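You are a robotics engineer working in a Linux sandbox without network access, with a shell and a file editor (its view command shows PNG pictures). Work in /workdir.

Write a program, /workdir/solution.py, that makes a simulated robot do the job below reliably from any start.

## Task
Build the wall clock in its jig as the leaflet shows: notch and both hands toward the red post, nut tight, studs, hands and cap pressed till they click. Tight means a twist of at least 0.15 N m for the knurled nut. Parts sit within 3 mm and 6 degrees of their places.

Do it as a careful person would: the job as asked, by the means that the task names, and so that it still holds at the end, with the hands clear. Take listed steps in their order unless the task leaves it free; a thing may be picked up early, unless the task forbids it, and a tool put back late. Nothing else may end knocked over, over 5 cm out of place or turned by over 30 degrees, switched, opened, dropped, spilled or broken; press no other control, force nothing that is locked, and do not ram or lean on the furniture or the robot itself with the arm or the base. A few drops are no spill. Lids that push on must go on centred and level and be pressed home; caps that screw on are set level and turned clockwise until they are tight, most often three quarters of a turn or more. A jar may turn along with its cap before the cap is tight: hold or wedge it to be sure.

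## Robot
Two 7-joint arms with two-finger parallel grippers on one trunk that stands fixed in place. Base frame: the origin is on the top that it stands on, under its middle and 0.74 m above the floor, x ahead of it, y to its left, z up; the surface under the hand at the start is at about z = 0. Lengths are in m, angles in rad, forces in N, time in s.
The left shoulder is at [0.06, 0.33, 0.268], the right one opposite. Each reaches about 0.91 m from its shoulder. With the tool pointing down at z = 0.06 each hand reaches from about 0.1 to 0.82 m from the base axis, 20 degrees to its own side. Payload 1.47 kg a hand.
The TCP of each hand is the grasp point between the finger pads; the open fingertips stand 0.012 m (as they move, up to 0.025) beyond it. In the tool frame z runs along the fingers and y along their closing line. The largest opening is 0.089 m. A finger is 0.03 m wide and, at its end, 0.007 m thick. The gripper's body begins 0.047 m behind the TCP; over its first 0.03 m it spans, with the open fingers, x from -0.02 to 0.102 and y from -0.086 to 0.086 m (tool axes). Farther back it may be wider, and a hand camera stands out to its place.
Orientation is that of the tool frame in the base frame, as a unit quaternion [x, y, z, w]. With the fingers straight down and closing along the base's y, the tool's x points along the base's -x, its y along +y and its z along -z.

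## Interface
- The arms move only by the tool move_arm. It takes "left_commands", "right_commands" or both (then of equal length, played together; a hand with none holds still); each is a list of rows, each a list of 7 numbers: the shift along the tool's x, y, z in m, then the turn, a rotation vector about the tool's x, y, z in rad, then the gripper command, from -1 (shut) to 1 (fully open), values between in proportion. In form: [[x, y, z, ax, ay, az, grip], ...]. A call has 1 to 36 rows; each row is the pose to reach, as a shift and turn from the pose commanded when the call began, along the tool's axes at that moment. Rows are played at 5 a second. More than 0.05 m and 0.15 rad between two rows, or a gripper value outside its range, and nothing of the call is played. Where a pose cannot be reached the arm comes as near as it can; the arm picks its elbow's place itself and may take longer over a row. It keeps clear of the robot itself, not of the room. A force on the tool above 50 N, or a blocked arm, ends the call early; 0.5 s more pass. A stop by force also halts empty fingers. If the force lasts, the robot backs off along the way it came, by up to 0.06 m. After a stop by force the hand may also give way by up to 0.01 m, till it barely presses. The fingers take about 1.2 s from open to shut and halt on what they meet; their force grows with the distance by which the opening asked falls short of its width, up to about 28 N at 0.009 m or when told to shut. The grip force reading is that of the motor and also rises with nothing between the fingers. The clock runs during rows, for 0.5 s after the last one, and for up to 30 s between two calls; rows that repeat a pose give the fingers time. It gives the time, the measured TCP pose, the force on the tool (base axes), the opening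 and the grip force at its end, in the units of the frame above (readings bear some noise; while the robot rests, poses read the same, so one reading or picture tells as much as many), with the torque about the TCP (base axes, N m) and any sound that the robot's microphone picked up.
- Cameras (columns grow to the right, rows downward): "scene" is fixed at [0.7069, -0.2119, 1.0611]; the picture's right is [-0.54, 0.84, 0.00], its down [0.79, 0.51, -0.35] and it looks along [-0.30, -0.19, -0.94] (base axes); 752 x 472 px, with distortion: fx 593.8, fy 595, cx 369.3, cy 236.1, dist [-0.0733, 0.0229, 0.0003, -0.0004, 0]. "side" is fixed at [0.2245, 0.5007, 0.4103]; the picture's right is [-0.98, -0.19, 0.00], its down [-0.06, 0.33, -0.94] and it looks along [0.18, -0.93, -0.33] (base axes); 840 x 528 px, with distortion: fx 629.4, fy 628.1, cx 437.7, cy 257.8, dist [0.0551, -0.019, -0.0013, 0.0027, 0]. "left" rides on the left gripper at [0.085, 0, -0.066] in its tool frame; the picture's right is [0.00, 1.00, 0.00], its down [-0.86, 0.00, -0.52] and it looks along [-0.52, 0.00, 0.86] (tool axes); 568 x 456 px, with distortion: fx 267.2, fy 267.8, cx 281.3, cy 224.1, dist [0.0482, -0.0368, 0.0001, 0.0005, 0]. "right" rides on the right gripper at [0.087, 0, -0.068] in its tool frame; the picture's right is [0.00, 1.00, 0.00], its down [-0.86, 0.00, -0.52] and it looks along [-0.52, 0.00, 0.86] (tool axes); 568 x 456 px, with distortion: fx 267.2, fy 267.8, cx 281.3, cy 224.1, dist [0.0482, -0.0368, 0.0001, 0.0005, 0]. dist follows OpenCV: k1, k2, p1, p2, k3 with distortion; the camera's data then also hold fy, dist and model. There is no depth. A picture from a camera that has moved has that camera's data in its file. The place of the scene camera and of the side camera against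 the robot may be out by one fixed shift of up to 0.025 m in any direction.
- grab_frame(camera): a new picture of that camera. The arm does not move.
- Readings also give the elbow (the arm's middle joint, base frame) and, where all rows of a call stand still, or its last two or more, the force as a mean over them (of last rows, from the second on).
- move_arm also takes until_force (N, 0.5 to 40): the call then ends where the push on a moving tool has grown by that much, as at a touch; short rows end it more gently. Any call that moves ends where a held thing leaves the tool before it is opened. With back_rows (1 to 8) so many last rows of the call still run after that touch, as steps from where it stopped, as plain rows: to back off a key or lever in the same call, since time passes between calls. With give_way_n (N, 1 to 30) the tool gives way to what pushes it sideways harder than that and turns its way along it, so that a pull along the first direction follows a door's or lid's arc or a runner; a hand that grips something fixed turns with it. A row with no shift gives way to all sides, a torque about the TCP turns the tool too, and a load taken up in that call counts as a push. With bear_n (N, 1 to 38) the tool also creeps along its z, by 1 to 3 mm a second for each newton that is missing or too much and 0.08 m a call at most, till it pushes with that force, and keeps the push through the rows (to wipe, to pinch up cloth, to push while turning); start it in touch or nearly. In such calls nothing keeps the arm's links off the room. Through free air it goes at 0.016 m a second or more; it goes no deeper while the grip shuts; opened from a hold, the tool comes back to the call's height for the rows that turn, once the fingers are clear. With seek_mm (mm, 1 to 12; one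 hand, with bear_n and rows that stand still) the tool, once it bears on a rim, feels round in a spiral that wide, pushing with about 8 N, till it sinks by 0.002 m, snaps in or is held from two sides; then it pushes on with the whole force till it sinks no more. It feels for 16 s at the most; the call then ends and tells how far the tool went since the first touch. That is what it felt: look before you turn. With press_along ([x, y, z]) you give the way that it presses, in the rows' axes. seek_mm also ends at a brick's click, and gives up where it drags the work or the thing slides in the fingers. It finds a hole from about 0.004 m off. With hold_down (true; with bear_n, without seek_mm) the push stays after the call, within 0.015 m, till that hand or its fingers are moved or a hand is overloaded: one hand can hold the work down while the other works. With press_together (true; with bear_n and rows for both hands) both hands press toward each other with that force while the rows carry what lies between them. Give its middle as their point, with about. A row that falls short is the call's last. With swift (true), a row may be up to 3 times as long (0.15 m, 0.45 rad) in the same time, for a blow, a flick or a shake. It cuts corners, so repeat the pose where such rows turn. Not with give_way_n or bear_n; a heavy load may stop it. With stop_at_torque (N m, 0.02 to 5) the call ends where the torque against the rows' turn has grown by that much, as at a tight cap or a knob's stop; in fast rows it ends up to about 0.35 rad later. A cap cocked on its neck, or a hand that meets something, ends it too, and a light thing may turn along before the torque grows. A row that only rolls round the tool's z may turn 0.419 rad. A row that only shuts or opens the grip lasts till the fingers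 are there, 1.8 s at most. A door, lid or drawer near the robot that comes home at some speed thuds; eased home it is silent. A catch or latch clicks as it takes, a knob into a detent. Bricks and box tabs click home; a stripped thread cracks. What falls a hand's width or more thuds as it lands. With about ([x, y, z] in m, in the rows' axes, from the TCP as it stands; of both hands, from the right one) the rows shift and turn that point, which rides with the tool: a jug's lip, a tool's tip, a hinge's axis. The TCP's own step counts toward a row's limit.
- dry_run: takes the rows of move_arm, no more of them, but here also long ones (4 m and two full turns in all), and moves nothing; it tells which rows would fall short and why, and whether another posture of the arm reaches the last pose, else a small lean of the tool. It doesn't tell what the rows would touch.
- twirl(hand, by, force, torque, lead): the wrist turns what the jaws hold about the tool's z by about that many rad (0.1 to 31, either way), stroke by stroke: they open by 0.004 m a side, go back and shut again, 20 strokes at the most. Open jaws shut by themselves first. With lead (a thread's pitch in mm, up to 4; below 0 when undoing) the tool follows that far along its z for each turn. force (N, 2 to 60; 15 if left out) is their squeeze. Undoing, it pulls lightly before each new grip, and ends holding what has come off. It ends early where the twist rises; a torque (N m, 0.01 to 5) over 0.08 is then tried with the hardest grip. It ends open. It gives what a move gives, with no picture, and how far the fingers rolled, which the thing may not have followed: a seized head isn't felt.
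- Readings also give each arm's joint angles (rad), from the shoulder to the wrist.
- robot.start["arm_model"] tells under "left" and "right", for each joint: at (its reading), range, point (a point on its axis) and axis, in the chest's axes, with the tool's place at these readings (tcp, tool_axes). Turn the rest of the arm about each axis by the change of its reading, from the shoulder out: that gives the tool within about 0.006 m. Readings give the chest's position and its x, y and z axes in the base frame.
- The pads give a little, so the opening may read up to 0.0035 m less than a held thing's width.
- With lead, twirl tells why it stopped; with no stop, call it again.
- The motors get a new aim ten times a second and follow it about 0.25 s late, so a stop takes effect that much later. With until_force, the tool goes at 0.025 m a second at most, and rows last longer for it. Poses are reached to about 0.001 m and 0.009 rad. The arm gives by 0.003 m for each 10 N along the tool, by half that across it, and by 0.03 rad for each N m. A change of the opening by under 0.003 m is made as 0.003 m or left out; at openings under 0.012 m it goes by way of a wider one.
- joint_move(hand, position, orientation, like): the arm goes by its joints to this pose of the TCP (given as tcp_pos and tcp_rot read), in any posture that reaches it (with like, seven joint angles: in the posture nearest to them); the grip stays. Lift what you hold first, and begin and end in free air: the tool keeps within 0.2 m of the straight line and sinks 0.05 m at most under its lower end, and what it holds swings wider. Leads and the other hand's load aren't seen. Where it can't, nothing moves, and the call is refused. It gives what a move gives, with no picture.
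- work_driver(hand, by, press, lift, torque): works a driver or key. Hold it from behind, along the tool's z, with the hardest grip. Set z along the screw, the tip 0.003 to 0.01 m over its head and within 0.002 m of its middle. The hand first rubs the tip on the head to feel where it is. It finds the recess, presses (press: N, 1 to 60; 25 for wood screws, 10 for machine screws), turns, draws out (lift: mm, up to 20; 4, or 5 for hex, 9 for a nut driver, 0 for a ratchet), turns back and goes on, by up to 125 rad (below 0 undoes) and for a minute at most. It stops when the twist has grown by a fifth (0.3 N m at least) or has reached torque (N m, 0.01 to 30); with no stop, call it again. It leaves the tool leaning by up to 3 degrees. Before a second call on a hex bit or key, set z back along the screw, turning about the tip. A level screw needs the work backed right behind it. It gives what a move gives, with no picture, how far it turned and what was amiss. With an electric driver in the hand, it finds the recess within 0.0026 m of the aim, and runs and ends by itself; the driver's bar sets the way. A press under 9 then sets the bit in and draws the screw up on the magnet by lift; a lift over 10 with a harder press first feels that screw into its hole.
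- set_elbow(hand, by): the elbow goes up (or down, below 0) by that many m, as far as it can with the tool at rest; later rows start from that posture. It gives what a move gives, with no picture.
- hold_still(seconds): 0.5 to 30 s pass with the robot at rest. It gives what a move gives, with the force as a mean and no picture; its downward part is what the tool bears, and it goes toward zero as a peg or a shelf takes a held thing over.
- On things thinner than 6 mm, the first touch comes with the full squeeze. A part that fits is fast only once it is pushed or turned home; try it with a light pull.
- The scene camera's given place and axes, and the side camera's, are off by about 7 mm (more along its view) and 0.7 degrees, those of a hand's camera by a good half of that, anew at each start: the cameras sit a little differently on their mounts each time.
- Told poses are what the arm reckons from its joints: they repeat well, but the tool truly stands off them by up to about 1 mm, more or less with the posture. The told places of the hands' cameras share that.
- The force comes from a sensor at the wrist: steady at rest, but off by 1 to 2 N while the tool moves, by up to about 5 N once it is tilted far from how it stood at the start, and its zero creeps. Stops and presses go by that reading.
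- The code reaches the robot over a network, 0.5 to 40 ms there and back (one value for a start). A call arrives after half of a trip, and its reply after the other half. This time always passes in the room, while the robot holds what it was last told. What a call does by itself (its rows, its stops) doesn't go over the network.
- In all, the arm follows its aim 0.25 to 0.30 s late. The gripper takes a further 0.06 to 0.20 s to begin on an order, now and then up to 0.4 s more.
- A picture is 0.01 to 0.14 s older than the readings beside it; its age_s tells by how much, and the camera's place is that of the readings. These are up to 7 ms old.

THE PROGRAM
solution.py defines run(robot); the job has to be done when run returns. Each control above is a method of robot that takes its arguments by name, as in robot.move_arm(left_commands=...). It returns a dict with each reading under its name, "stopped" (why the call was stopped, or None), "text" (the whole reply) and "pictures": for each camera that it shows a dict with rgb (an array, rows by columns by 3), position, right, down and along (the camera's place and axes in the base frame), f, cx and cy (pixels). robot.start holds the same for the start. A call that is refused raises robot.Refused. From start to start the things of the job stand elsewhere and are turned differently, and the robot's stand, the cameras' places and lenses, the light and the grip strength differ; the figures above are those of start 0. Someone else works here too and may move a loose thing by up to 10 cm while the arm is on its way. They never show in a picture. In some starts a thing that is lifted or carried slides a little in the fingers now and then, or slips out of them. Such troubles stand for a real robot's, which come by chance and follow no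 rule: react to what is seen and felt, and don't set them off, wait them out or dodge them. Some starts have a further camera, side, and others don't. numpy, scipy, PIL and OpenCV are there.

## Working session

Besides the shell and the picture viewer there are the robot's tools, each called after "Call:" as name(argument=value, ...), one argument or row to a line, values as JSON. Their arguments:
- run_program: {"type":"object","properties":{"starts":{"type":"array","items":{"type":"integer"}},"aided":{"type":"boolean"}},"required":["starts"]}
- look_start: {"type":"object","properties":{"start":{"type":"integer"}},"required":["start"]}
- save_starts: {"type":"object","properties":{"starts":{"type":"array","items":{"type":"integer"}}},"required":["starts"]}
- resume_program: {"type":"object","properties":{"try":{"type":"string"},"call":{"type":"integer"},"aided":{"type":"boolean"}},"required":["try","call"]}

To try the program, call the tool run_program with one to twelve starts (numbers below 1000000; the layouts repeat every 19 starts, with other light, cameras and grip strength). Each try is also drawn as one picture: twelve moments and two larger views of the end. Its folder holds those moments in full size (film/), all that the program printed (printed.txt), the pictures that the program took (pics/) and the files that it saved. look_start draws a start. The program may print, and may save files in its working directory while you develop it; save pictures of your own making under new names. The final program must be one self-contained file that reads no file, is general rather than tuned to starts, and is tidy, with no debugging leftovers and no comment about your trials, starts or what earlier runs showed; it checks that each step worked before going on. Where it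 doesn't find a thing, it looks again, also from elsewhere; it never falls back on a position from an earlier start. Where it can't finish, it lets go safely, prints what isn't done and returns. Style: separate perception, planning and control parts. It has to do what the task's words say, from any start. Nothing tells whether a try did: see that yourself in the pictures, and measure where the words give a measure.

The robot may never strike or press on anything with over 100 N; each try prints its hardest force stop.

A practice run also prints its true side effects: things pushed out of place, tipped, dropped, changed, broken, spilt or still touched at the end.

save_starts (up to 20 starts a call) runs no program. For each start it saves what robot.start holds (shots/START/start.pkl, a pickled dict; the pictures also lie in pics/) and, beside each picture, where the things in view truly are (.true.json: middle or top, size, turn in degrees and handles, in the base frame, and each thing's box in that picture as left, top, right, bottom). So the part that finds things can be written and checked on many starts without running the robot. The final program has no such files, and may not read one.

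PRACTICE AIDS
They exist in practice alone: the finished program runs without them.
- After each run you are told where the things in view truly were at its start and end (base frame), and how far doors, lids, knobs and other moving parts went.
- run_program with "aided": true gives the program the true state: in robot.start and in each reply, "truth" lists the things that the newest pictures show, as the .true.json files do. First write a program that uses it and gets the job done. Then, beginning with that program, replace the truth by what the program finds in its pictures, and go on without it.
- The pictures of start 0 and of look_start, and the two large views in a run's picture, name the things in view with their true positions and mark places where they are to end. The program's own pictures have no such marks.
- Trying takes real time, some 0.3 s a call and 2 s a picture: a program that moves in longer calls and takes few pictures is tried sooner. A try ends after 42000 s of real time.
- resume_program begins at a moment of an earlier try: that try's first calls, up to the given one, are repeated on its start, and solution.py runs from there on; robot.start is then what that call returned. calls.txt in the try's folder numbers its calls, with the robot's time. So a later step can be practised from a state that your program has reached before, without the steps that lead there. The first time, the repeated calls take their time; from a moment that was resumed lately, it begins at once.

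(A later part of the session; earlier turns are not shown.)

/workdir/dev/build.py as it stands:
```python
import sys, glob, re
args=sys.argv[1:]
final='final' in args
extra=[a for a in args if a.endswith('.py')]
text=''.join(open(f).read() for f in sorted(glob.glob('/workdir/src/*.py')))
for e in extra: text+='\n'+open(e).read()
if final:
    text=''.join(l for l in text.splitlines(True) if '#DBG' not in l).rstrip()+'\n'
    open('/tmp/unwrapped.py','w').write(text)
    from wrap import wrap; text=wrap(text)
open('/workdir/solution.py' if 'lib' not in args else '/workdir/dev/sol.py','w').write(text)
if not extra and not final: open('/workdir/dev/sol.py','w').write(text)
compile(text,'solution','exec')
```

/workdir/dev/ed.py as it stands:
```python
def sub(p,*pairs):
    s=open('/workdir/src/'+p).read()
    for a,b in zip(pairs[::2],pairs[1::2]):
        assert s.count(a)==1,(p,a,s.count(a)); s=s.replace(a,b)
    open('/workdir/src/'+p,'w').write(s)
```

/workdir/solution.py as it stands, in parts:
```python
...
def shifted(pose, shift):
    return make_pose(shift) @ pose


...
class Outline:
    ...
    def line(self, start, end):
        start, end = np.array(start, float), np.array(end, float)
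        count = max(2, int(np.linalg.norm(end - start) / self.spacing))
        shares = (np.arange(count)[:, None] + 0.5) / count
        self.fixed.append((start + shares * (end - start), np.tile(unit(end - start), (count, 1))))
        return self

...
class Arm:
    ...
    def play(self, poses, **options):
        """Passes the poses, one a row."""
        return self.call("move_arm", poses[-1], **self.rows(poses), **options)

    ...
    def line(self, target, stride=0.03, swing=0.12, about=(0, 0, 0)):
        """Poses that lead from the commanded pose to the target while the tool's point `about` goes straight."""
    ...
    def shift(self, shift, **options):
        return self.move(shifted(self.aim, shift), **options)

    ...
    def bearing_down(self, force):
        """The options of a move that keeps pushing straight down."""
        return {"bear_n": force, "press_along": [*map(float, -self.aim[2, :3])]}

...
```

```bash
cd /workdir && cat src/45_rig.py
```

```text
class Rig:
    """The working arm with its camera and its load, moving among the things on the bench."""

    SIGHTING_OFFSETS = [(-0.05, 0, 0), (-0.03, 0.04, 0), (-0.03, -0.04, 0), (0, 0.045, 0), (0, -0.045, 0), (0, 0, -0.01)]

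    def __init__(self, arm, bench):
        self.arm, self.bench = arm, bench
        self.mount = np.eye(4)
        self.load = None
        self.dropped = None  # what has slipped out, and where
        self.snaps_at_take = 0
        self.misses = []  # the grasps in which the fingers have failed to get a thing
        self.berth = 0.006  # the room that the hand leaves when it comes up to a part from the side

    @property
    def load_pose(self):
        return self.arm.pose @ self.load.held

    @property
    def has_taken(self):
        """Whether the last grasp has lifted its thing, even if that has since slipped out."""
        return self.load is not None or self.dropped is not None

    def balls(self, opening=None):
        balls = gripper_balls(self.arm.opening if opening is None else opening)
        return balls if self.load is None else np.r_[balls, self.load.balls()]

    def rate(self, chains, margin=0.004, opening=None, solids=None):
        """For each chain of poses, the cost of passing it, and the postures along it."""
        solids = self.bench.obstacles() if solids is None else solids
        if not len(chains):
            return np.zeros(0), []
        rated = self.arm.planner.postures(chains, self.balls(opening), solids, self.arm.posture, margin, 0.1 if self.load else 0.03)
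        return np.array([cost for cost, _ in rated]), [postures for _, postures in rated]

    def travel(self, posture, pose, roam):
        """Goes through free air to a pose, in this posture, and tells whether it got there."""
        arm = self.arm
        for _ in range(2):
            route = arm.planner.path(arm.posture, posture, self.balls(), self.bench.obstacles(), bool(self.load), roam)
            if route is None:
                log('no path', roam)  #DBG
                return False
            arrived = arm.follow(route, pose)
            self.check_load()
            if arm.reply["stopped"]:
                self.bench.surprises.append(Ball(arm.pose[:3, 3] + 0.05 * unit((pose - arm.pose)[:3, 3]), 0.03))
                raise Trouble("the arm ran into something")
            if arrived:
                return True
        return False

    def go(self, chains, margin=0.004, bias=0.0, opening=None, solids=None, roam=True):
        """Goes to the start of the best chain of poses that the arm can pass, and tells which it is, or None.

        It makes a detour only if it can't get to any of the best in a plain way."""
        costs, postures = self.rate(chains, margin, opening, solids)
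        best = list(np.argsort(costs + bias)[:min(4, np.isfinite(costs).sum())])
        for roaming, index in list(itertools.product(sorted({False, roam}), best)):
            if index in best and self.travel(postures[index][0], chains[index][0], roaming):
                if len(chains[index]) == 1 or self.arm.can_pass(chains[index][1:]):
                    return index
                best.remove(index)
        log('NO WAY', len(chains), np.isfinite(costs).sum())  #DBG
        return None

    def reach(self, chains, place_name, **options):
        index = self.go(chains, **options)
        if index is None:
            raise Trouble(f"the arm found no way to {place_name}")
        return index

    def withdraw(self, target, stride):
        """Goes straight to a pose in free air, even if the report of a lost load cuts the move short."""
        if not self.arm.move(target, stride) and self.arm.lost_load:
            self.arm.move(target, stride)

    def rise(self, height):
        """Lifts the tool, past the face's rim, until the fingertips stand at least at this height."""
        missing, sidestep = height - lowest_corner(self.arm.aim), self.bench.way_out(self.arm.aim, self.balls())
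        if missing > 0.002:
            if sidestep.any():
                log('SIDESTEP', mm(sidestep))  #DBG
                self.arm.shift(sidestep, until_force=5)
            self.withdraw(shifted(self.arm.aim, missing * Z), 0.02)

    # Looking

    def view(self):
        self.arm.wait(0.5)
        view = View(self.arm.picture(), self.mount, self.arm.pose, self.arm.opening)
        _snap(self, _caller())  #DBG
        return view

    def arm_solids(self):
        """The whole arm as it stands, for the pictures of a fixed camera."""
        centres, radii = self.arm.kinematics.balls(self.arm.posture, gripper_balls(self.arm.opening)[-23:])
        return self.arm.planner.own_base + self.bench.other_arm + [Ball(*ball) for ball in zip(centres[0], radii)]

    def screens(self, but=None):
        """What may hide a thing from the hand camera."""
        return self.bench.room()[1:4] + self.bench.things(but) + self.bench.other_arm + self.arm.planner.own_base

    def look_at(self, target, distance, azimuths=ALL_ROUND, elevations=(1.3,)):
        """A view of a target from one of these directions, earlier elevations preferred, or None."""
        screens = [solid for solid in self.screens() if solid.distance(target) > 0.0045]
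        for farther, lower in ((0.0, 0.0), (0.05, 0.2), (0.1, 0.2)):
            options = [(viewpoint(target, distance + farther, azimuth, elevation - lower), 0.4 * rank)
                       for rank, elevation in enumerate(elevations) for azimuth in azimuths]
            options = [option for option in options if not hidden(screens, place(option[0], CAMERA_PLACE), target[None], 0.004)[0]]
            if self.go([[pose] for pose, _ in options], 0.008, np.array([bias for _, bias in options])) is not None:
                return self.view()
        return None

    def look_twice(self, target, distance, elevations):
        """Views of a target from two sides, as far as the arm gets there."""
        first = self.look_at(target, distance, ALL_ROUND, elevations)
        if first is None:
            return []
        second = self.look_at(target, distance, other_sides(first, target), elevations)
        return [first] if second is None else [first, second]

    # Taking and setting down

    def sighting_ways(self, grasp, solids):
        """Straight ways to above a grasp from where its part looks different; the last comes from above."""
        balls = gripper_balls(grasp.width + grasp.gap)
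        ways = [[grasp.back(0.025 + 0.03 * share) @ make_pose(share * np.array(offset)) for share in (1, 0.8, 0.6, 0.4, 0.2)]
                for offset in self.SIGHTING_OFFSETS]
        rooms = [min((distance_to(solids, place(tool, balls[:, :3])) - balls[:, 3]).min() for tool in way) for way in ways]
        return [way for way, room in zip(ways[:-1], rooms) if room > self.berth] + ways[-1:]

    def approach(self, grasps, but, margin, bias=0.0):
        """Brings the open hand over the best of the grasps. Gives its index and two views of the part, or None."""
        solids = self.bench.obstacles(but)
        costs = np.array([grasp.cost + 3 * sum(map(grasp.likeness, self.misses)) for grasp in grasps]) + bias
        for opening in {grasp.width + grasp.gap for grasp in grasps}:
            group = [index for index, grasp in enumerate(grasps) if grasp.width + grasp.gap == opening]
            costs[group] += self.rate([grasps[index].chain() for index in group], margin, opening, solids)[0]
        for index in np.argsort(costs)[:min(3, np.isfinite(costs).sum())]:
            grasp = grasps[index]
            self.arm.set_opening(grasp.width + grasp.gap)
            chains = [way + grasp.chain() for way in self.sighting_ways(grasp, solids)]
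            log('sighting ways', len(chains))  #DBG
            if self.go(chains, margin, 0.3 * np.arange(len(chains)), grasp.width + grasp.gap, solids) is not None:
                aside = self.view()
                if not self.arm.move(grasp.back(0.025), until_force=6):
                    self.misses.append(grasp)
                    self.berth += 0.005
                    raise Trouble("the hand met something on its way to a part")
                return index, [aside, self.view()]
        return None

    def take(self, grasp, thing, pose, squeeze=0.0):
        """Lowers the hand into a grasp, shuts it to the opening `squeeze` and lifts the thing that lies at the pose."""
        arm, way, surface = self.arm, grasp.way, grasp.spare is not None
        self.misses.append(grasp)
        arm.settle(grasp.back(0.015), -0.005 * way, 0.0004)
        short = 0.015
        for _ in range(2):
            touched = arm.touch((short + 0.005 * surface) * way, 2.5 if surface else 4, 0.002)
            short = (grasp.tool[:3, 3] - arm.pose[:3, 3]) @ way
            if short < 0.0025:
                break
        log('  take: touched', touched, 'short', mm(short))  #DBG
        if short > 0.0025:
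            arm.move(grasp.back(0.04))
            raise Trouble(f"the fingers met something above the {thing.name}")
        if surface and (grasp.spare or not touched):
            arm.shift(-(grasp.spare if touched else 0.005) * way)
        for _ in range(3):
            arm.set_opening(squeeze)
            if not arm.reply["stopped"]:
                break
            arm.set_opening(grasp.width + grasp.gap)
        arm.wait(0.5)
        origin, caught = arm.pose, -0.0035 < arm.opening - grasp.width < 0.0025
        if caught:
            arm.lost_load = False
            self.misses.pop()
            self.load, self.snaps_at_take = Load(thing, squared(inverse(origin) @ pose), arm.opening, origin), arm.snaps
            log('  held', mm((inverse(origin) @ pose)[:3, 3]), mm(arm.opening))  #DBG
        else:
            arm.set_opening(grasp.width + grasp.gap)
        self.withdraw(grasp.back(0.035), 0.012)
        if not caught:
            raise Trouble(f"the fingers missed the {thing.name}")
        self.check_load()

    def check_load(self, look=False):
        """Raises Trouble if what the hand held has left it, or has turned in it.

        The opening tells little about the soft rubber washer, so that is looked for, on any doubt or on request."""
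        arm, load = self.arm, self.load
        if load is None or not (look or arm.lost_load or arm.opening < load.width - 0.0017):
            return
        if not look:
            arm.wait(1.5)
        if load.thing is RUBBER and shows_rubber(self.view(), self.load_pose):
            arm.lost_load, load.width = False, arm.opening
            return
        arm.lost_load = False
        if arm.opening > arm.asked_opening + 0.003:
            load.width = arm.opening
            raise Trouble(f"the {load.thing.name} turned in the fingers")
        self.dropped, self.load = (load.thing, self.load_pose[:3, 3]), None
        raise Trouble(f"the {load.thing.name} slipped out of the fingers")

    def release(self, gap=0.008):
        width, self.load = self.load.width, None
        self.arm.set_opening(width + gap)
        self.arm.lost_load = False

    def set_down(self, tools, solids=None, bias=0.0):
        """Puts the load down with the tool at the best of these poses, and tells where it then lies."""
        chains = [[tool @ make_pose(-0.04 * Z), shifted(tool, 0.006 * Z)] for tool in tools]
        tool = tools[self.reach(chains, "a place to set its load down", margin=0.0, bias=bias, solids=solids)]
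        self.arm.move(shifted(tool, 0.008 * Z), until_force=5)
        self.arm.touch(-0.011 * Z, 2.5)
        self.check_load()
        pose = self.load_pose
        self.release()
        self.arm.move(self.arm.aim @ make_pose(-0.04 * Z))
        return pose

    def topple(self, part, pose):
        """Tips a flat part that stands on its rim over onto its underside, with the shut fingers."""
        top = pose[:3, 3] + 0.4 * part.radius * Z
        ways = [[fingers_at(top + behind * pose[:3, 2], yaw_of(pose) + turn) for behind in (0.023, 0.001)] for turn in (0, np.pi)]
        self.arm.set_opening(0)
        start, end = ways[self.reach([[shifted(way[0], 0.04 * Z), *way] for way in ways], f"the {part.name}", margin=0.001)]
        self.arm.move(start, until_force=4)
        self.arm.move(end, stride=0.002, until_force=4)
        self.arm.shift(0.04 * Z)

    def drag(self, thing, pose, but=None):
        """Draws a part that the fingers cannot get round toward the open, and tells how it should then lie."""
        arm, solids = self.arm, self.bench.obstacles(but)
        ways, self.misses = drags(thing, pose, solids + arm.planner.no_hand_zone), []
        chains = [[shifted(tool, step) for step in (0.02 * Z, 0.002 * Z, shift + 0.002 * Z, shift + 0.02 * Z)] for _, tool, shift in ways]
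        arm.set_opening(0)
        _, tool, shift = ways[self.reach(chains, f"the {thing.name}", margin=0.0, bias=[way[0] for way in ways], solids=solids)]
        log('DRAG', thing.name, len(ways), mm(shift @ self.bench.jig[:3, :3]), 'lean', np.degrees(np.arccos(-tool[2, 2])))  #DBG
        arm.settle(shifted(tool, 0.01 * Z), 0.005 * Z, 0.0005)
        if arm.touch(-0.016 * Z, 2.5):
            arm.shift(shift, stride=0.003, **arm.bearing_down(2))
        arm.shift(0.02 * Z, until_force=8)
        return shifted(pose, shift)

    def let_go(self):
        """The last resort: lowers the load onto whatever lies below it and opens the fingers there."""
        self.arm.touch(-lowest_corner(self.arm.aim) * Z, stride=0.005)
        self.release()
        self.arm.move(self.arm.aim @ make_pose(-0.04 * Z))

    # Fitting

    def insert(self, seat, search, start, force=2.5, doubt=None, tries=9):
        """Lowers the load from the height `start` to its seat, trying offsets until it has passed all barriers.

        With `doubt` the tool feels round for the hole, unless the load is through by that much already."""
        arm, offset = self.arm, np.zeros(3)
        for _ in range(tries):
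            above = seat @ flat_pose(*offset, start - seat[2, 3])
            arm.settle(above @ inverse(self.load.held), 0.004 * Z, about=self.load.held[:3, 3])
            self.check_load()
            landed = inverse(seat) @ self.load_pose
            for _ in range(3):
                touched = arm.touch((seat[2, 3] - 0.002 - self.load_pose[2, 3]) * Z, force)
                height = self.load_pose[2, 3]
                near_seat = search.is_through(height) and height < seat[2, 3] + 0.008
                if not touched or search.explains(height) or near_seat:
                    break
            log('  insert', self.load.thing.name, 'offset', mm(landed[:2, 3]), round(np.degrees(yaw_of(landed)), 2), 'stop', mm(height), touched)  #DBG
            if doubt and not search.is_through(height + doubt):
                arm.seek()
                log('  seek', mm((inverse(seat) @ self.load_pose)[:2, 3]), mm(self.load_pose[2, 3]))  #DBG
            self.check_load()
            if search.is_through(self.load_pose[2, 3]) and np.linalg.norm((self.load_pose - seat)[:2, 3]) < 0.0065:
                return
            if 'peek' in _LOG: _LOG['peek']('stopped')  #DBG
            offset = search.stopped((*landed[:2, 3], yaw_of(landed)), height)
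            arm.shift((start - self.load_pose[2, 3]) * Z, stride=0.005)
        raise Trouble(f"the {self.load.thing.name} did not go on")

    def press_home(self, tools, opening, point, share, on_touch):
        """Presses with the fingertips, which touch at each of these tool poses.

        The push acts on the line that lies by `share` of the way from the tool's axis to the point.
        `on_touch` is called, if given, before it begins. Tells whether the fingers met anything."""
        arm, snaps = self.arm, self.arm.snaps
        arm.set_opening(opening)
        nearest = min(tools, key=lambda tool: np.linalg.norm(turn_of(inverse(tool) @ arm.aim)))
        step = inverse(nearest) @ arm.aim
        if np.linalg.norm(step[:2, 3]) > 0.005 or np.linalg.norm(turn_of(step)) > 0.3:
            chains = [[shifted(tool, 0.035 * Z), shifted(tool, 0.016 * Z)] for tool in tools]
            nearest = tools[self.reach(chains, "a part that is to be pressed", margin=0.001)]
        arm.settle(shifted(nearest, 0.014 * Z), 0.005 * Z, 0.0004)
        unloaded = arm.wrench
        for _ in range(2):
            touched = arm.touch((nearest[2, 3] - 0.004 - arm.aim[2, 3]) * Z, 2.5)
            if not touched or arm.pose[2, 3] < nearest[2, 3] + 0.003:
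                break
        log('  press from', mm(arm.pose[:3, 3] - nearest[:3, 3]), touched)  #DBG
        if touched:
            if on_touch and arm.snaps == snaps:
                on_touch()
            arm.press(unloaded, 0.006, share * place(inverse(nearest), point)[1])
        arm.move(shifted(nearest, 0.03 * Z))
        return touched or arm.snaps > snaps
```

```bash
cd /workdir && sed -n 1,340p src/50_job.py
```

```text
# ======================================================================================================================
# The job
# ======================================================================================================================

def find_jig(arms, pictures):
    """A first guess at the jig's pose. Where it doesn't show, the hands go up, turn and look again."""
    for _ in range(5):
        found = []
        for camera, picture in pictures.items():
            view = View(picture, tool=arms[camera].pose if camera in arms else None)
            score, pose = search([view], JIG_MARKS, (-0.1, -0.85), (0.9, 0.85), np.arange(36) * np.pi / 18)[0]
            found.append((score + 0.2 * (camera in arms and score > 0.6), pose, view))
        score, pose, view = max(found, key=lambda result: result[0])
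        log('jig', score, pose[:2, 3], np.degrees(yaw_of(pose)))  #DBG
        if score > 0.6:
            turns = np.radians(np.arange(-9, 10))
            return search([view], JIG_MARKS, (-0.02, -0.02), (0.02, 0.02), turns, pose, 0.002)[0][1]
        for arm in arms.values():
            outward = np.sign(arm.kinematics.shoulder[1])
            arm.move(turned(shifted(arm.aim, 0.03 * Z), arm.aim[:3, 3], 0.6 * outward * Z), until_force=8)
            arm.wait()
        pictures = {camera: arms["left"].picture(camera) for camera in pictures}
    raise Trouble("the jig was not found")


def park(idle, working, bench):
    """Takes the idle arm out of the way and enters it on the bench's map."""
    shoulder = idle.kinematics.shoulder
    centres, radii = working.kinematics.balls(working.posture, gripper_balls(FULL_OPENING)[-12:])
    bench.other_arm = [Ball(centre, radius + 0.02) for centre, radius in zip(centres[0], radii)]
    bench.other_arm.append(Box.spanning(bench.jig, (0.41, -2, 0), (1, 2, 2)))  # the jig's turn is not yet well known
    poses = [hand_down(shoulder * (1, 1, 0) + 0.21 * heading(yaw) + 0.55 * Z, yaw + np.pi + turn)
             for yaw in np.radians(np.arange(-90, 91, 10)) for turn in (-0.8, 0.0, 0.8)]
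    gaps = np.array([np.linalg.norm(pose[:3, 3] - place(bench.jig, (0, -0.25, 0.3))) for pose in poses])
    Rig(idle, bench).go([[pose] for pose in poses], 0.02, 3 * np.maximum(0.65 - gaps, 0))
    centres, radii = idle.kinematics.balls(idle.posture, np.array([(0, 0, z, 0.11) for z in (-0.05, -0.15, -0.25)]))
    bench.other_arm = [Ball(*ball) for ball in zip(centres[0], radii)] + [Column(shoulder, 0.1, 0, 0.37)]
    working.reply = idle.reply


class Job:
    """The steps of the leaflet. Each raises Trouble if it has not worked, and may then be tried again."""

    HOVER = SHAFT_TIP + 0.022  # height of a part's underside while it is lined up with the shaft
    TIGHT = 0.22  # N m
    ATTEMPTS = 11

    def __init__(self, robot):
        self.robot = robot
        self.arm = self.bench = self.rig = self.scout = None
        self.due = None  # the part that is on its way to the shaft
        self.entry = None  # the hole into which the level hand has last set a stud
        self.faults = []

    def steps(self):
        return [("finding the jig and the parts", self.get_bearings),
                ("making room", self.make_room),
                ("measuring the shaft", lambda: self.scout.sight_shaft(MOVEMENT_TOP + 0.003)),
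                ("the hanger", lambda: self.mount_flat(HANGER)),
                ("the rubber washer", lambda: self.mount_flat(RUBBER)),
                ("the clock face", self.mount_face),
                ("the brass washer", lambda: self.mount_flat(BRASS)),
                ("putting the nut on", lambda: self.lay_on(NUT)),
                ("tightening the nut", self.tighten_nut),
                *[(f"hour stud {number}", partial(self.mount_stud, number)) for number in range(1, 5)],
                ("the hour hand", lambda: self.mount_hand(HOUR)),
                ("the minute hand", lambda: self.mount_hand(MINUTE)),
                ("the cap", self.mount_cap)]

    # Preparing

    def get_bearings(self):
        """Finds the jig, picks the arm that works, calibrates its camera and finds the other things."""
        if self.arm is None:
            arms = {side: Arm(self.robot, side) for side in ("left", "right")}
            self.bench = bench = Bench(find_jig(arms, self.robot.start["pictures"]))
            self.arm, idle = sorted(arms.values(), key=lambda arm: np.linalg.norm(arm.kinematics.shoulder - bench.jig[:3, 3]))
            self.rig = Rig(self.arm, bench)
            self.scout = Scout(self.rig)
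            _watch_over(self)  #DBG
            park(idle, self.arm, bench)
            self.arm.set_opening(0.03)
        self.scout.take_stock(self.scout.calibrate())

    def make_room(self):
        """Moves the loose parts away that the hand would run into, or that the mounted face would cover."""
        bench = self.bench
        pinch = self.choose_pinch()
        passes = [(tool, Pinch.OPENING) for tool in pinch.chain(bench.face, bench.face_seat)]
        passes += [(grasp.tool, grasp.width + grasp.gap) for part, pose in bench.waiting.items()
                   for grasp in part_grasps(part, pose, bench.things(part))[:2]]
        bench.reserve(passes)
        tries = {}
        for _ in range(30):
            items = [item for item in bench.loose if bench.in_the_way(item) and tries.get(item, 0) < 6]
            if not items:
                return
            item = min(items, key=lambda item: tries.get(item, 0))
            tries[item] = tries.get(item, 0) + 1
            try:
                if self.still_there(item) and bench.in_the_way(item):
                    self.lay_aside(item)
            except Trouble:
                log('TROUBLE making room')  #DBG
                self.recover()

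    def choose_pinch(self):
        """The best way to take the face to the jig. If there is none, the face is first turned on its stand."""
        rig, bench = self.rig, self.bench

        def rate(chains):
            return rig.rate(chains, 0.002, Pinch.OPENING, bench.room() + bench.things(bench.face) + bench.other_arm)[0]

        pinches = [Pinch(angle, side) for angle in np.radians(np.arange(20, 341, 5)) for side in (1, -1)]
        reachable = np.isfinite(rate([pinch.ending(bench.face_seat) for pinch in pinches]))
        pinches = [pinches[index] for index in np.flatnonzero(reachable)]
        for _ in range(4):
            self.scout.measure_face()
            chains = [pinch.chain(bench.face, bench.face_seat) for pinch in pinches]
            costs = rate(chains)
            if np.isfinite(costs).any():
                costs += [2.0 * bench.crowding(chain, Pinch.OPENING) for chain in chains]
                log('pinch', np.degrees(pinches[np.argmin(costs)].angle), pinches[np.argmin(costs)].side, np.sort(costs)[:5])  #DBG
                return pinches[np.argmin(costs)]
            turns = np.radians([20, -20, 30, -30, 40, -40, 55, -55, 75, -75, 110, -110, 150, -150])
            counts = np.array([np.isfinite(rate([pinch.chain(bench.face @ flat_pose(0, 0, turn), bench.face_seat)
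                                                 for pinch in pinches])).sum() for turn in turns])
            log('turn', counts)  #DBG
            if not counts.any():
                break
            self.turn_face([np.clip(turns[index], -1, 1) for index in np.argsort(np.abs(turns) - counts) if counts[index]])
        raise Trouble("the arm cannot take the face by its rim")

    def turn_face(self, angles):
        """Turns the face on its stand, with a finger in its notch, by one of these angles, earlier ones first."""
        arm, face = self.arm, self.bench.face
        arm.set_opening(0.05)
        ways = list(itertools.product(angles, (1, -1), (0, np.pi), (0.0, 0.3, -0.3)))
        chains = [[notch_hook(face, share * angle, height, *way) for share, height in ((0, 0.02), (0.5, 0.007), (1, 0.007))]
                  for angle, *way in ways]
        bias = np.array([0.3 * angles.index(angle) + 8 * abs(lean) for angle, _, _, lean in ways])
        angle, *way = ways[self.rig.reach(chains, "the notch of the face", margin=0.002, bias=bias)]
        arm.move(notch_hook(face, 0, 0.004, *way), until_force=5)
        if arm.move(notch_hook(face, 0, -0.007, *way), stride=0.002, until_force=3):
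            arm.play([notch_hook(face, share * angle, -0.007, *way) for share in np.linspace(0, 1, 18)[1:]])
        arm.shift(0.035 * Z)

    # Loose parts

    def still_there(self, item):
        """Measures a loose part; if it has gone, finds it again and tells that it had."""
        if self.scout.confirm(item):
            return True
        self.scout.look_for(item.body, item.centre)
        return False

    def take_item(self, item, grasps, margin, bias=0.0):
        """Takes a loose part in the best of the grasps and tells whether the arm could reach any."""
        rig, bench = self.rig, self.bench
        approached = rig.approach(grasps, item, margin, bias)
        if approached is None:
            return False
        index, views = approached
        pose, mismatch = relocate_item(views, item, rig.screens() + bench.neighbours(item)) or (item.pose, 0.0)
        log('relocate', mm((pose - item.pose)[:3, 3]), np.degrees(turn_of(pose @ inverse(item.pose))), mismatch)  #DBG
        _tell(rig, item.body, pose)  #DBG
        if mismatch > 1.5 * MISMATCH_LIMIT:
            raise Trouble(f"the {item.body.name} has moved")
        try:
            rig.take(grasps[index].following(item.pose, pose), item.body, pose)
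        finally:
            if rig.has_taken:
                bench.loose.remove(item)
        return True

    def lay_aside(self, item):
        """Puts a loose part down at an open spot, in the way in which it has to be taken to be mounted."""
        bench = self.bench
        solids = bench.obstacles(item) + self.arm.planner.no_hand_zone
        grasps = [grasp for gap in (0.008, 0.004, 0.002) for grasp in shifting_grasps(item, bench.level_under(item), gap, solids)]
        if self.take_item(item, grasps, 0.0, 0.6 * righting_costs(grasps, item.body, item.pose)):
            self.put_away()
        else:
            item.pose = self.rig.drag(item.body, item.pose, item)

    def put_away(self):
        """Sets what the hand holds down at an open spot, turned toward the way in which it can be mounted."""
        rig, bench, thing, held = self.rig, self.bench, self.rig.load.thing, self.rig.load.held
        rig.rise(0.06)
        spots = bench.free_spots(rig.load_pose[:3, 3], self.arm.kinematics.shoulder)[:40:4]
        ways = setting_down(thing, held)
        options = [(flat_pose(*spot[:2], yaw) @ tool, rank + 0.1 * order) for order, spot in enumerate(spots) for yaw in ALL_ROUND[::2]
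                   for rank, (_, tool) in enumerate(ways)]
        tools, bias = map(np.array, zip(*options))
        if isinstance(thing, Body):
            later = rig.rate([regrasp(thing, tool @ held).chain() for tool in tools], 0.0, thing.width + 0.011)[0]
            bench.loose.append(Item(thing, rig.set_down(tools, bias=np.minimum(later, 12) + bias)))
        else:
            pose = rig.set_down(tools, bias=bias)
            rig.rise(0.06)
            self.scout.look_for(thing, pose[:3, 3])

    def fetch(self, body):
        """Gets a loose part into the hand, in a grasp in which it can be mounted."""
        bench = self.bench
        for _ in range(5):
            if not any(item.body is body for item in bench.loose):
                self.scout.look_for(body)
            item = max((item for item in bench.loose if item.body is body), key=bench.readiness)
            item.attempts += 1
            if not self.still_there(item):
                continue
            if self.take_item(item, mounting_grasps(item, bench.level_under(item)), 0.002):
                self.rig.rise(0.06)
                return
            self.lay_aside(item)
        raise Trouble(f"no {body.name} could be taken")

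    # Parts that go on the shaft

    def take_part(self, part):
        """Gets a flat part into the hand, and tells whether it can be mounted in that grasp."""
        rig, bench = self.rig, self.bench
        if part not in bench.waiting:
            self.scout.look_for(part)
        guess = bench.waiting[part]
        astray = bool(np.abs(guess - bench.board @ flat_pose(*part.slot, RIDGE_TOP))[:3, 3].max() > 0.003)
        grasps = part_grasps(part, guess, bench.obstacles(part), astray)
        later = np.array([min(rig.rate(self.shaft_chains(part, inverse(grasp.tool) @ guess)[::3], 0.0, grasp.width)[0]) for grasp in grasps])
        if astray and part in (HOUR, MINUTE):
            grasps += [replace(grasp, cost=grasp.cost + 10) for grasp in blade_grasps(part, guess, bench.obstacles(part))]
            later = np.pad(later, (0, len(grasps) - len(later)), constant_values=np.inf)
        costs = np.minimum(later, 20 + righting_costs(grasps, part, guess) if astray else np.inf)
        approached = None if astray and len(rig.misses) > 2 else rig.approach(grasps, part, -0.001, costs)
        if approached is None:
            if astray:
                rig.dropped = part, bench.waiting.pop(part)[:3, 3]
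                rig.drag(part, guess)
            raise Trouble(f"the fingers cannot get at the {part.name}")
        index, views = approached
        spreads = (0.003, 0.003, 0.001, 1e-6, 1e-6, 0.04 if part.blade else 1e-6)
        pose, support = fit_outline(views, part_outline(part, guess[2, 2] < 0), guess, (), spreads, 7)
        log('part', part.name, mm(place(inverse(guess), pose[:3, 3])), np.degrees(yaw_of(inverse(guess) @ pose)), support, 'lean', np.degrees(np.arccos(-grasps[index].tool[2, 2])), 'cost', grasps[index].cost, later[index])  #DBG
        _tell(rig, part, pose)  #DBG
        if support < (0.4 if astray else 0.5):
            rig.rise(guess[2, 3] + 0.08)
            self.scout.track(part)
            raise Trouble(f"the {part.name} has moved")
        if bench.dial is None:
            self.scout.align_scene_camera()
        try:
            rig.take(grasps[index].following(guess, pose), part, pose, squeeze=0.0185 if part is RUBBER else 0.0)
        finally:
            if rig.has_taken:
                del bench.waiting[part]
        rig.rise(max(0.07, guess[2, 3] + 0.045))
        return np.isfinite(later[index])

    def shaft_chains(self, part, held):
        """The ways for the tool to bring a part, held like this, down over the shaft."""
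        return [[self.bench.shaft @ flat_pose(0, 0, turn, z) @ inverse(held) for z in (self.HOVER, SHAFT_TIP + 0.008)]
                for turn in ([0.0] if part.blade else ALL_ROUND)]

    def thread(self, part):
        """Lowers the part in the hand over the shaft, and gives the wrist's reading from before it touched."""
        rig, bench = self.rig, self.bench
        turn = ALL_ROUND[rig.reach(self.shaft_chains(part, rig.load.held), "the shaft", margin=0.002)]
        rig.check_load(look=part is RUBBER)
        if part in (HOUR, MINUTE):
            self.scout.sight_held_hand()
        search = HoleSearch(shaft_barriers(part.hole, part.seat), (0.0005, 0.0005, 0.0), 0.0012 if part is CAP else 0.0025)
        self.arm.wait(0.5)
        unloaded = self.arm.wrench
        rig.insert(bench.shaft @ flat_pose(0, 0, turn, part.seat), search, SHAFT_TIP + 0.003, doubt=0.0013 * (part is not HANGER))
        return unloaded

    def aim_hand(self, part):
        """Turns the clock hand that the fingers hold or bear on straight, by sight, and tells whether it is."""
        rig, arm, seat = self.rig, self.arm, self.bench.seat(part)
        hub = seat[:3, 3] + 0.001 * Z if rig.load is None else rig.load_pose[:3, 3]
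        for _ in range(4):
            skew, cover = locate_blade(rig.view(), shifted(seat, hub - seat[:3, 3]), part)
            log('in hand', part.name, [0, 0, float(np.degrees(skew))], cover, 'aim', rig.load is None)  #DBG
            _tell(rig, part, seat)  #DBG
            if cover < BLADE_COVER or abs(skew) < np.radians(1.2):
                return cover >= BLADE_COVER
            arm.move(turned(arm.aim, hub, -skew * Z), swing=0.04, rest=1)
        return False

    def lay_on(self, part):
        """Brings a part onto the shaft, unless it is there already."""
        self.due = part
        if part not in self.bench.stack:
            if part in BODIES:
                self.fetch(BODIES[part])
            elif not self.take_part(part):
                self.put_away()
                raise Trouble(f"the {part.name} had to be turned first")
            unloaded = self.thread(part)
            if part in (HOUR, MINUTE) and not self.has_clicked and self.aim_hand(part):
                self.arm.press(unloaded, 0.001)
                self.arm.touch(-0.004 * Z)
            self.rig.release(0.012 if part is NUT else 0.006)
            self.bench.stack.append(part)

    def check_on_shaft(self, part):
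        """Makes sure by sight that a part lies on its seat, and tells by how much it is turned there."""
        for _ in range(3):
            self.rig.rise(SHAFT_TIP + 0.015)
            error, support = self.scout.measure_seated(part)
            if support < 0.3 or np.linalg.norm(error[:2, 3]) > 0.006:
                if self.has_clicked:
                    return 0.0
                self.write_off(part)
            if place(error, -0.02 * X)[2] < 0.006 or part not in (HANGER, RUBBER, BRASS):
                return yaw_of(error) + 0.4 * error[2, 1]  # the hanger's edge rides up on the rib to which it is turned
            self.push_down(part, yaw_of(error))
        raise Trouble(f"the {part.name} is stuck on the thread")

    def push_down(self, part, turn):
        """Pushes a part that hangs cocked on the thread down to its seat, with a finger on either side of the shaft."""
        arm, seat = self.arm, self.bench.seat(part)
        top = seat[:3, 3] + (part.height + 0.003) * Z
        tools = [fingers_at(top, yaw_of(seat) + turn + yaw) for yaw in (0, np.pi)]
        arm.set_opening(0.012)
        tool = tools[self.rig.reach([[shifted(tool, 0.055 * Z)] for tool in tools], f"the {part.name}")]
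        arm.settle(shifted(tool, 0.043 * Z), 0.005 * Z, 0.0004)
        for force in (4, 7, 10):
            arm.touch((tool - arm.aim)[2, 3] * Z, force, 0.0015)
            log('push', force, mm((arm.pose - tool)[:3, 3]))  #DBG
            if 'peek' in _LOG: _LOG['peek']('push')  #DBG
            if arm.pose[2, 3] < tool[2, 3] + 0.004:
                return
        arm.seek()
        log('push seek', mm((arm.pose - tool)[:3, 3]))  #DBG

    def write_off(self, part):
        """A part that is not on the shaft after all has to be searched for."""
```

```bash
cd /workdir && sed -n 340,663p src/50_job.py
```

```text
        """A part that is not on the shaft after all has to be searched for."""
        self.bench.stack.remove(part)
        self.rig.dropped = BODIES.get(part, part), self.bench.shaft[:3, 3]
        raise Trouble(f"the {part.name} does not lie on its seat")

    def mount_flat(self, part):
        self.lay_on(part)
        if abs(self.straighten(part)) > SKEW_LIMIT:
            raise Trouble(f"the {part.name} does not point to the red post")

    def straighten(self, part):
        """Turns a part that lies loose on the shaft toward the red post, and tells by how much it is still off."""
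        for _ in range(3):
            error = self.check_on_shaft(part)
            if abs(error) < np.radians(2.5):
                return error
            self.turn_on_shaft(part, error)
        return self.check_on_shaft(part)

    def turn_on_shaft(self, part, error):
        """Takes hold of a part that lies askew on its seat, and turns it straight."""
        rig, arm, seat = self.rig, self.arm, self.bench.seat(part)
        hub = make_pose((part.grips[0], 0, max(part.tips, 0.0) + 0.002))
        ways = [[seat @ flat_pose(0, 0, turn) @ hub @ fingers_at(np.zeros(3), yaw) for turn in (error, 0.0)] for yaw in (0, np.pi)]
        arm.set_opening(2 * part.radius + 0.008)
        askew, straight = ways[rig.reach([[shifted(way[0], 0.05 * Z)] for way in ways], f"the {part.name}")]
        arm.settle(shifted(askew, 0.025 * Z), 0.005 * Z, 0.0004)
        arm.touch(-0.025 * Z, stride=0.002)
        arm.set_opening(0)
        arm.move(shifted(straight, (arm.aim - askew)[2, 3] * Z), swing=0.05, about=place(inverse(askew), seat[:3, 3]), stop_at_torque=0.15)
        arm.set_opening(2 * part.radius + 0.006)

    def mount_face(self):
        self.due = FACE
        if self.bench.dial is None:
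            self.lay_face()
        self.check_face()

    def lay_face(self):
        """Takes the face off its stand by the rim and lowers it over the shaft and the red post."""
        rig, arm, bench = self.rig, self.arm, self.bench
        pinch = self.choose_pinch()
        self.scout.align_scene_camera()
        face, seat = bench.face, bench.face_seat
        arm.set_opening(Pinch.OPENING)
        chain = pinch.chain(face, seat)
        rig.reach([chain], "the rim of the face", margin=0.002, solids=bench.obstacles(face))
        arm.move(pinch.scoop(face, 0), stride=0.003, until_force=4)
        if np.linalg.norm((arm.pose - pinch.scoop(face, 0))[:3, 3]) > 0.005:
            arm.move(chain[0])
            raise Trouble("the fingers ran into the rim of the face")
        arm.play([pinch.scoop(face, share) for share in np.linspace(0, 1, 13)[1:]])
        arm.set_opening(0)
        arm.wait(0.5)
        if not 0.002 < arm.opening < 0.008:
            arm.set_opening(Pinch.OPENING)
            arm.play([pinch.scoop(face, share) for share in np.linspace(1, 0, 13)[1:]])
            arm.move(chain[0])
            raise Trouble("the fingers missed the rim of the face")
        arm.lost_load = False
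        rig.load = Load(FACE, inverse(pinch.tool(np.eye(4))) @ make_pose(-FACE_THICKNESS * Z), arm.opening, arm.pose)
        arm.move(chain[3], stride=0.012, swing=0.04)
        rig.check_load()
        arm.move(chain[5], stride=0.02, swing=0.06, about=rig.load.held[:3, 3])
        rig.check_load()
        self.scout.sight_held_face()
        post = (RED_POST_TOP + 0.001, RED_POST[0], NOTCH_HALF_WIDTH - RED_POST_RADIUS)
        barriers = shaft_barriers(FACE.hole, FACE.seat) + [post]
        rig.insert(seat, HoleSearch(barriers, (0.0008, 0.0008, 0.007), 0.0115), SHAFT_TIP + 0.004, force=1.5, tries=16)
        rig.release()
        arm.move(arm.aim @ make_pose(-0.026 * Z), stride=0.005)
        arm.shift(0.07 * Z)
        bench.seat_face()

    def check_face(self):
        bench = self.bench
        dial, support = self.scout.measure_dial(self.rig.look_twice(bench.jig[:3, 3] + 0.11 * Z, 0.18, (1.3, 1.1)))
        _tell(self.rig, 'face', dial)  #DBG
        error = inverse(shifted(bench.face_seat, FACE_THICKNESS * Z)) @ dial
        if support < 0.5 or np.linalg.norm(error[:3, 3]) > 0.0035 or np.linalg.norm(turn_of(error)) > 0.05:
            raise Trouble("the face does not lie on its seat")
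        bench.dial = flat_pose(*dial[:2, 3], yaw_of(dial), bench.dial[2, 3])

    def straddle_nut(self):
        """Brings the open fingers round the nut, just above the face; twirling lets the hand drift."""
        arm, point = self.arm, self.bench.shaft[:3, 3] + (self.bench.dial[2, 3] + 0.003) * Z
        if arm.opening < NUT_BODY.width + 0.008:
            arm.set_opening(NUT_BODY.width + 0.012)
        tool = fingers_at(point, yaw_of(arm.pose))
        if np.linalg.norm((arm.pose - tool)[:3, 3]) > 0.01:
            tools = [fingers_at(point, yaw) for yaw in ALL_ROUND]
            chains = [[shifted(tool, 0.04 * Z), shifted(tool, 0.002 * Z)] for tool in tools]
            tool = tools[self.rig.reach(chains, "the nut", margin=0.001)]
        arm.move(tool, until_force=5)

    def tighten_nut(self):
        """Runs the nut down until the twist rises, and tries it once more with the wrist."""
        arm = self.arm
        self.lay_on(NUT)
        for _ in range(12):
            self.straddle_nut()
            arm.call("twirl", None, hand=arm.side, by=9, torque=self.TIGHT)
            if arm.reply["stopped"] and "twist" in arm.reply["stopped"]:
                arm.set_opening(0)
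                arm.wait(0.5)
                gripped = abs(arm.opening - NUT_BODY.width) < 0.004
                before = arm.pose  #DBG
                twist = arm.line(arm.aim @ make_pose(turn=0.25 * Z), swing=0.015)
                stopped = arm.play(twist, stop_at_torque=0.19)["stopped"]
                log('nut check', gripped, stopped, np.degrees(turn_of(inverse(before) @ arm.pose)), arm.reading('wrist_torque'))  #DBG
                arm.set_opening(NUT_BODY.width + 0.01)
                if gripped and stopped:
                    self.check_on_shaft(NUT)
                    self.check_face()
                    return
        self.check_on_shaft(NUT)
        raise Trouble("the nut did not get tight")

    def mount_hand(self, part):
        """A hand is pressed home while the fingers keep it straight; if it slides in them, it is pressed from above."""

        def aim():
            self.arm.shift(-0.001 * Z)
            self.aim_hand(part)

        self.lay_on(part)
        if not self.has_clicked:
            self.straighten(part)
            self.press_on_shaft(part, 0.008, yaw_of(self.bench.shaft) + np.array([0, np.pi]), aim)
        if abs(self.check_on_shaft(part)) > SKEW_LIMIT:
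            self.faults.append(f"the {part.name} does not point to the red post")

    def mount_cap(self):
        self.lay_on(CAP)
        self.press_on_shaft(CAP, 0.0, yaw_of(self.arm.aim) + ALL_ROUND)
        self.check_on_shaft(CAP)

    def press_on_shaft(self, part, opening, yaws, on_touch=None):
        self.rig.rise(SHAFT_TIP + 0.015)
        top = self.bench.shaft[:3, 3] + (part.seat + part.height + 0.001) * Z
        tools = [hand_down(top + fingertip(opening) * Z, yaw) for yaw in yaws]
        if not self.click(f"the {part.name}", tools, opening, top, on_touch=on_touch):
            self.write_off(part)

    @property
    def has_clicked(self):
        """Whether a click has been heard since the latest part was taken."""
        return self.arm.snaps > self.rig.snaps_at_take

    def click(self, name, tools, opening, point, share=0.0, on_touch=None):
        """Presses a part until it clicks, unless it has clicked on its way in. Tells whether the fingers met it."""
        for more in (1.0, 1.2, 1.35):
            if not self.has_clicked and not self.rig.press_home(tools, opening, point, more * share, on_touch):
                return False
        if not self.has_clicked:
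            self.faults.append(f"{name} did not click")
            log('UNCLICKED', name)  #DBG
        return True

    # Studs. They lie on their sides, so a level hand sets them in; it reaches only some holes, and a hand
    # from above takes them on from there.

    def mount_stud(self, count):
        """Gets the studs in the face up to this count."""
        bench = self.bench
        if len(bench.studs) < count:
            self.enter_stud()
        else:
            self.check_stud()
        if bench.studs[-1] == self.entry and count < 4:
            self.move_stud()
        self.press_stud(bench.studs[-1])
        self.rig.view(); _tell(self.rig, STUD_BODY, bench.hole(bench.studs[-1]))  #DBG

    def enter_stud(self):
        """Sets a loose stud into the open hole that a level hand reaches best."""
        rig, bench = self.rig, self.bench
        self.fetch(STUD_BODY)
        held = rig.load.held
        rig.load.held = held @ flat_pose(0, 0, np.pi * (held[2, 0] > 0))
        rig.view(); _tell(rig, STUD_BODY, rig.load_pose)  #DBG
        ways = list(itertools.product(bench.open_holes, np.radians(np.arange(-60, 61, 12))))
        chains = [[bench.hole(*way) @ make_pose((back, 0, height)) @ inverse(rig.load.held)
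                   for back, height in ((0.03, 0.022), (0, 0.02), (0, 0.004))] for way in ways]
        self.entry, turn = ways[rig.reach(chains, "a hole for a stud", margin=0.001, solids=bench.obstacles(spare=0.025))]
        dial, support = self.scout.measure_dial([rig.view()])
        _tell(rig, STUD_BODY, rig.load_pose)  #DBG
        shift = place(dial, STUD_HOLES[self.entry]) - bench.hole(self.entry)[:3, 3] if support > 0.5 else np.zeros(3)
        self.arm.move(shifted(bench.hole(self.entry, turn), 0.017 * Z) @ inverse(rig.load.held))
        self.set_stud(self.entry, shifted(bench.hole(self.entry, turn), shift), 0.0006)

    def press_stud(self, index):
        """The studs lie beyond the posts that bear the face, so one finger holds it down while the other presses."""
        height, span = STUD_BODY.height + 0.0008, FULL_OPENING + FINGER_THICKNESS
        top = self.bench.hole(index) @ make_pose(height * Z)
        chords = [top @ flat_pose(0, 0, skew) @ make_pose(turn=-height / span * Y) for skew in (-0.44, 0.44)]
        tools = [chord @ hand_down((-FULL_OPENING / 2 - 0.001, 0, fingertip(FULL_OPENING)), side * np.pi / 2)
                 for chord in chords for side in (1, -1)]
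        if not self.click(f"the stud at {3 * (4 - index)} o'clock", tools, FULL_OPENING, top[:3, 3], 0.52):
            raise Trouble("the fingers did not meet the stud")
        self.arm.set_opening(0.03)

    def set_stud(self, index, seat, spread):
        search = HoleSearch([(seat[2, 3] + STUD_PIN, 0.0, 0.0008)], (spread, spread, 0.0))
        self.rig.insert(seat, search, seat[2, 3] + STUD_PIN + 0.003, doubt=STUD_PIN)
        self.rig.release()
        self.bench.studs.append(index)
        self.arm.shift(0.03 * Z)
        self.check_stud()

    def check_stud(self):
        """Makes sure by sight that the latest stud stands in its hole; if not, it has to be searched for."""
        bench = self.bench
        if not self.scout.sees_stud(bench.studs[-1]):
            self.rig.dropped = STUD_BODY, bench.hole(bench.studs.pop())[:3, 3]
            raise Trouble("a stud did not stay in its hole")

    def move_stud(self):
        """Takes the latest stud from above out of its hole and sets it into another."""
        rig, arm, bench = self.rig, self.arm, self.bench
        source, target = bench.studs[-1], bench.open_holes[0]
        pose, way = shifted(bench.hole(source), 0.001 * Z), (bench.hole(target) - bench.hole(source))[:3, 3]
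        grasps = [Grasp(fingers_at(pose[:3, 3] + 0.002 * Z, yaw), STUD_BODY.width, 0.012, spare=None) for yaw in ALL_ROUND + yaw_of(pose)]
        arm.set_opening(grasps[0].width + grasps[0].gap)
        chains = [[grasp.back(0.04), shifted(grasp.back(0.045), way), shifted(grasp.back(0.001), way)] for grasp in grasps]
        grasp = grasps[rig.reach(chains, "a stud in the face", margin=0.001)]
        rig.view(); _tell(rig, STUD_BODY, pose)  #DBG
        try:
            rig.take(grasp, STUD_BODY, pose)
        finally:
            if rig.has_taken:
                bench.studs.pop()
        rig.rise(SHAFT_TIP + 0.016)
        arm.shift(way)
        rig.check_load()
        self.set_stud(target, shifted(pose, way - 0.001 * Z), 0.0004)

    # The whole

    def retrieve(self, thing, point):
        """Finds what has been lost at a point; a part that was lost over the shaft may have fallen into place."""
        bench, part = self.bench, self.due
        if thing is BODIES.get(part, part) and np.linalg.norm((point - bench.shaft[:3, 3])[:2]) < 0.015:
            if part is FACE:
                bench.seat_face()
                return
            error, support = self.scout.measure_seated(part)
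            if support > 0.55 and np.linalg.norm(error[:2, 3]) < 0.006 and error[2, 3] > -0.0012:
                bench.stack.append(part)
                return
        if isinstance(thing, Body):
            self.scout.missing.append(thing)
        if thing is not FACE:
            self.scout.look_for(thing, point)

    def empty_hand(self):
        """Sets down what the hand holds: a flat part goes back to where it lay if it can, the rest to an open spot."""
        rig = self.rig
        for attempt in range(4):
            rig.rise(SHAFT_TIP + 0.025)
            if rig.load is None:
                return
            thing = rig.load.thing
            with suppress(Trouble):
                if thing is FACE:
                    rig.set_down([rig.load.origin])
                elif isinstance(thing, Body) or attempt > 0:
                    self.put_away()
                else:
                    self.bench.waiting[thing] = rig.set_down([rig.load.origin])
        if rig.load is not None:
            raise Trouble(f"the {rig.load.thing.name} could not be set down")

    def recover(self):
        """After a step has failed: puts down what the hand holds, lifts it clear and finds what has been dropped."""
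        rig = self.rig
        self.empty_hand()
        if rig.dropped is not None:
            (thing, point), rig.dropped = rig.dropped, None
            log('DROPPED', thing.name, 'at', mm(place(inverse(self.bench.jig), point)))  #DBG
            self.arm.wait(2); self.arm.set_opening(0.03); rig.look_twice(point * (1, 1, 0) + 0.04 * Z, 0.24, (1.35, 1.1)); _tell(rig, thing, make_pose(point))  #DBG
            self.retrieve(thing, point)

    def stand_clear(self):
        """Leaves the hand empty and well above the clock."""
        with suppress(Trouble, self.robot.Refused):
            self.empty_hand()
        if self.rig.load is not None:
            self.rig.let_go()
        self.rig.rise(0.2)

    def persist(self, step):
        """Tries a step until it works. If it never does, tells what went wrong last."""
        reason = None
        for _ in range(self.ATTEMPTS):
            try:
                if reason is not None and self.rig is not None:
                    self.recover()
                step()
                return None
            except Exception as trouble:  # whatever went wrong, the hand has to let go safely
                log('TROUBLE', trouble, '' if isinstance(trouble, Trouble) else traceback.format_exc())  #DBG
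                if _LOG.get('strict'): raise  #DBG
                reason = str(trouble)
        return reason

    def build(self):
        """Does the steps in turn, and tells what is not done."""
        steps = self.steps()
        for number, (name, step) in enumerate(steps):
            if not _LOG.get('from', 0) <= number <= _LOG.get('to', 99): continue  #DBG
            _save(self, number, name)  #DBG
            reason = self.persist(step)
            if reason is not None:
                self.faults += [f"{name}: {reason}"] + [later for later, _ in steps[number + 1:]]
                break
        if self.rig is not None:
            self.stand_clear()
        return self.faults


def run(robot):
    for shortfall in Job(robot).build():
        print("Not done:", shortfall)
```

```bash
cd /workdir/dev && cat > p42.py <<'EOF'
from ed import sub
sub('45_rig.py',
"""            arm.shift(shift, stride=0.003, **arm.bearing_down(2))
""",
"""            arm.play([arm.aim] * 8 + arm.line(shifted(arm.aim, shift), 0.003), **arm.bearing_down(2.5))
""")
EOF
python3 p42.py; cd ..; cat dev/e37.py; cat dev/dr.sh; python3 dev/build.py final; python3 dev/lint.py solution.py | grep -v WORD; wc solution.py; cp solution.py dev/final_4.py; tar czf dev/src_p42.tgz src; df -h /workdir | tail -1; du -sh runs
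```

```text
RESUME='/workdir/runs/059_start254/state_14.pk'
def run(robot):
    _watch(5000)
    try:
        job=_restore(robot,RESUME); rig,arm,b=job.rig,job.arm,job.bench; part=MINUTE
        arm.wait(.5); arm.aim=arm.pose; arm.grip=arm.grip_for(.03); _LOG['calls']=955
        del b.waiting[MINUTE]; job.due=MINUTE
        rig.dropped=(part,place(b.jig,(.033,-.058,.11)))
        def step():
            job.recover()
            if not job.take_part(part):
                job.put_away(); raise Trouble('turned first')
        rnd=np.random.default_rng(5)
        for k in range(9):
            if k in (1,2): rig.misses=[Grasp(np.eye(4),0)]*3
            r=job.persist(step); log('TRIAL result',k,r)
            if r: break
            try:
                rig.rise(.11); p=(rnd.uniform(-.01,.06),rnd.uniform(-.125,-.09))
                rig.reach([[b.jig@flat_pose(*p,rnd.uniform(-1.2,.2),.095)@inverse(rig.load.held)]],'spot')
                p=rig.load_pose[:3,3]; rig.release(); rig.dropped=(part,p)
            except Trouble: pass
        it=b.loose[0]; job.recover(); job.still_there(it); it.pose=rig.drag(it.body,it.pose,it); job.still_there(it)
    except BaseException: log(traceback.format_exc()); print('EXC')
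grep "TRIAL\|stray\|standing\|TROUBLE\|\] part \|held\|DRAG\|SIDESTEP\|Error\|inspect\|RAISED the arm" runs/$1/log.txt | cut -c1-190 | sed 's/\([0-9]\.[0-9][0-9]\)[0-9]*/\1/g; s/  */ /g; s/minute hand//; s/^\[\([0-9]*\) [0-9 ]*\]/\1/'
  3395  20863 176937 solution.py
/dev/vda        252G  7.6G   74G  10% /
5.9G	runs
```

```bash
cd /workdir && python3 dev/build.py && tail -12 solution.py
```

```text
    class U(pickle.Unpickler):  #DBG
        def persistent_load(s, k): return robot if k == 'robot' else globals()[k]  #DBG
    job, _LOG['from'], _LOG['calls'] = U(open(path, 'rb')).load(); _watch_over(job); job.arm.kinematics.__dict__.pop('link_balls', None); job.arm.planner = Planner(job.arm.kinematics); job.bench.__dict__.setdefault('surprises', [])  #DBG
    job.__dict__.setdefault('due', None); job.__dict__.setdefault('faults', []); job.rig.__dict__.setdefault('misses', []); job.rig.__dict__.setdefault('berth', .006)  #DBG
    return job  #DBG
def run(robot):  #DBG
    _watch(6000)  #DBG
    try:  #DBG
        job = _restore(robot, RESUME) if 'RESUME' in globals() else Job(robot)  #DBG
        for shortfall in job.build(): print('Not done:', shortfall); log('NOT DONE', shortfall)  #DBG
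        log('END'); job.arm.picture('scene'); _snap(job.rig, 'end')  #DBG
    except BaseException: log(traceback.format_exc()); print('EXC')  #DBG
```

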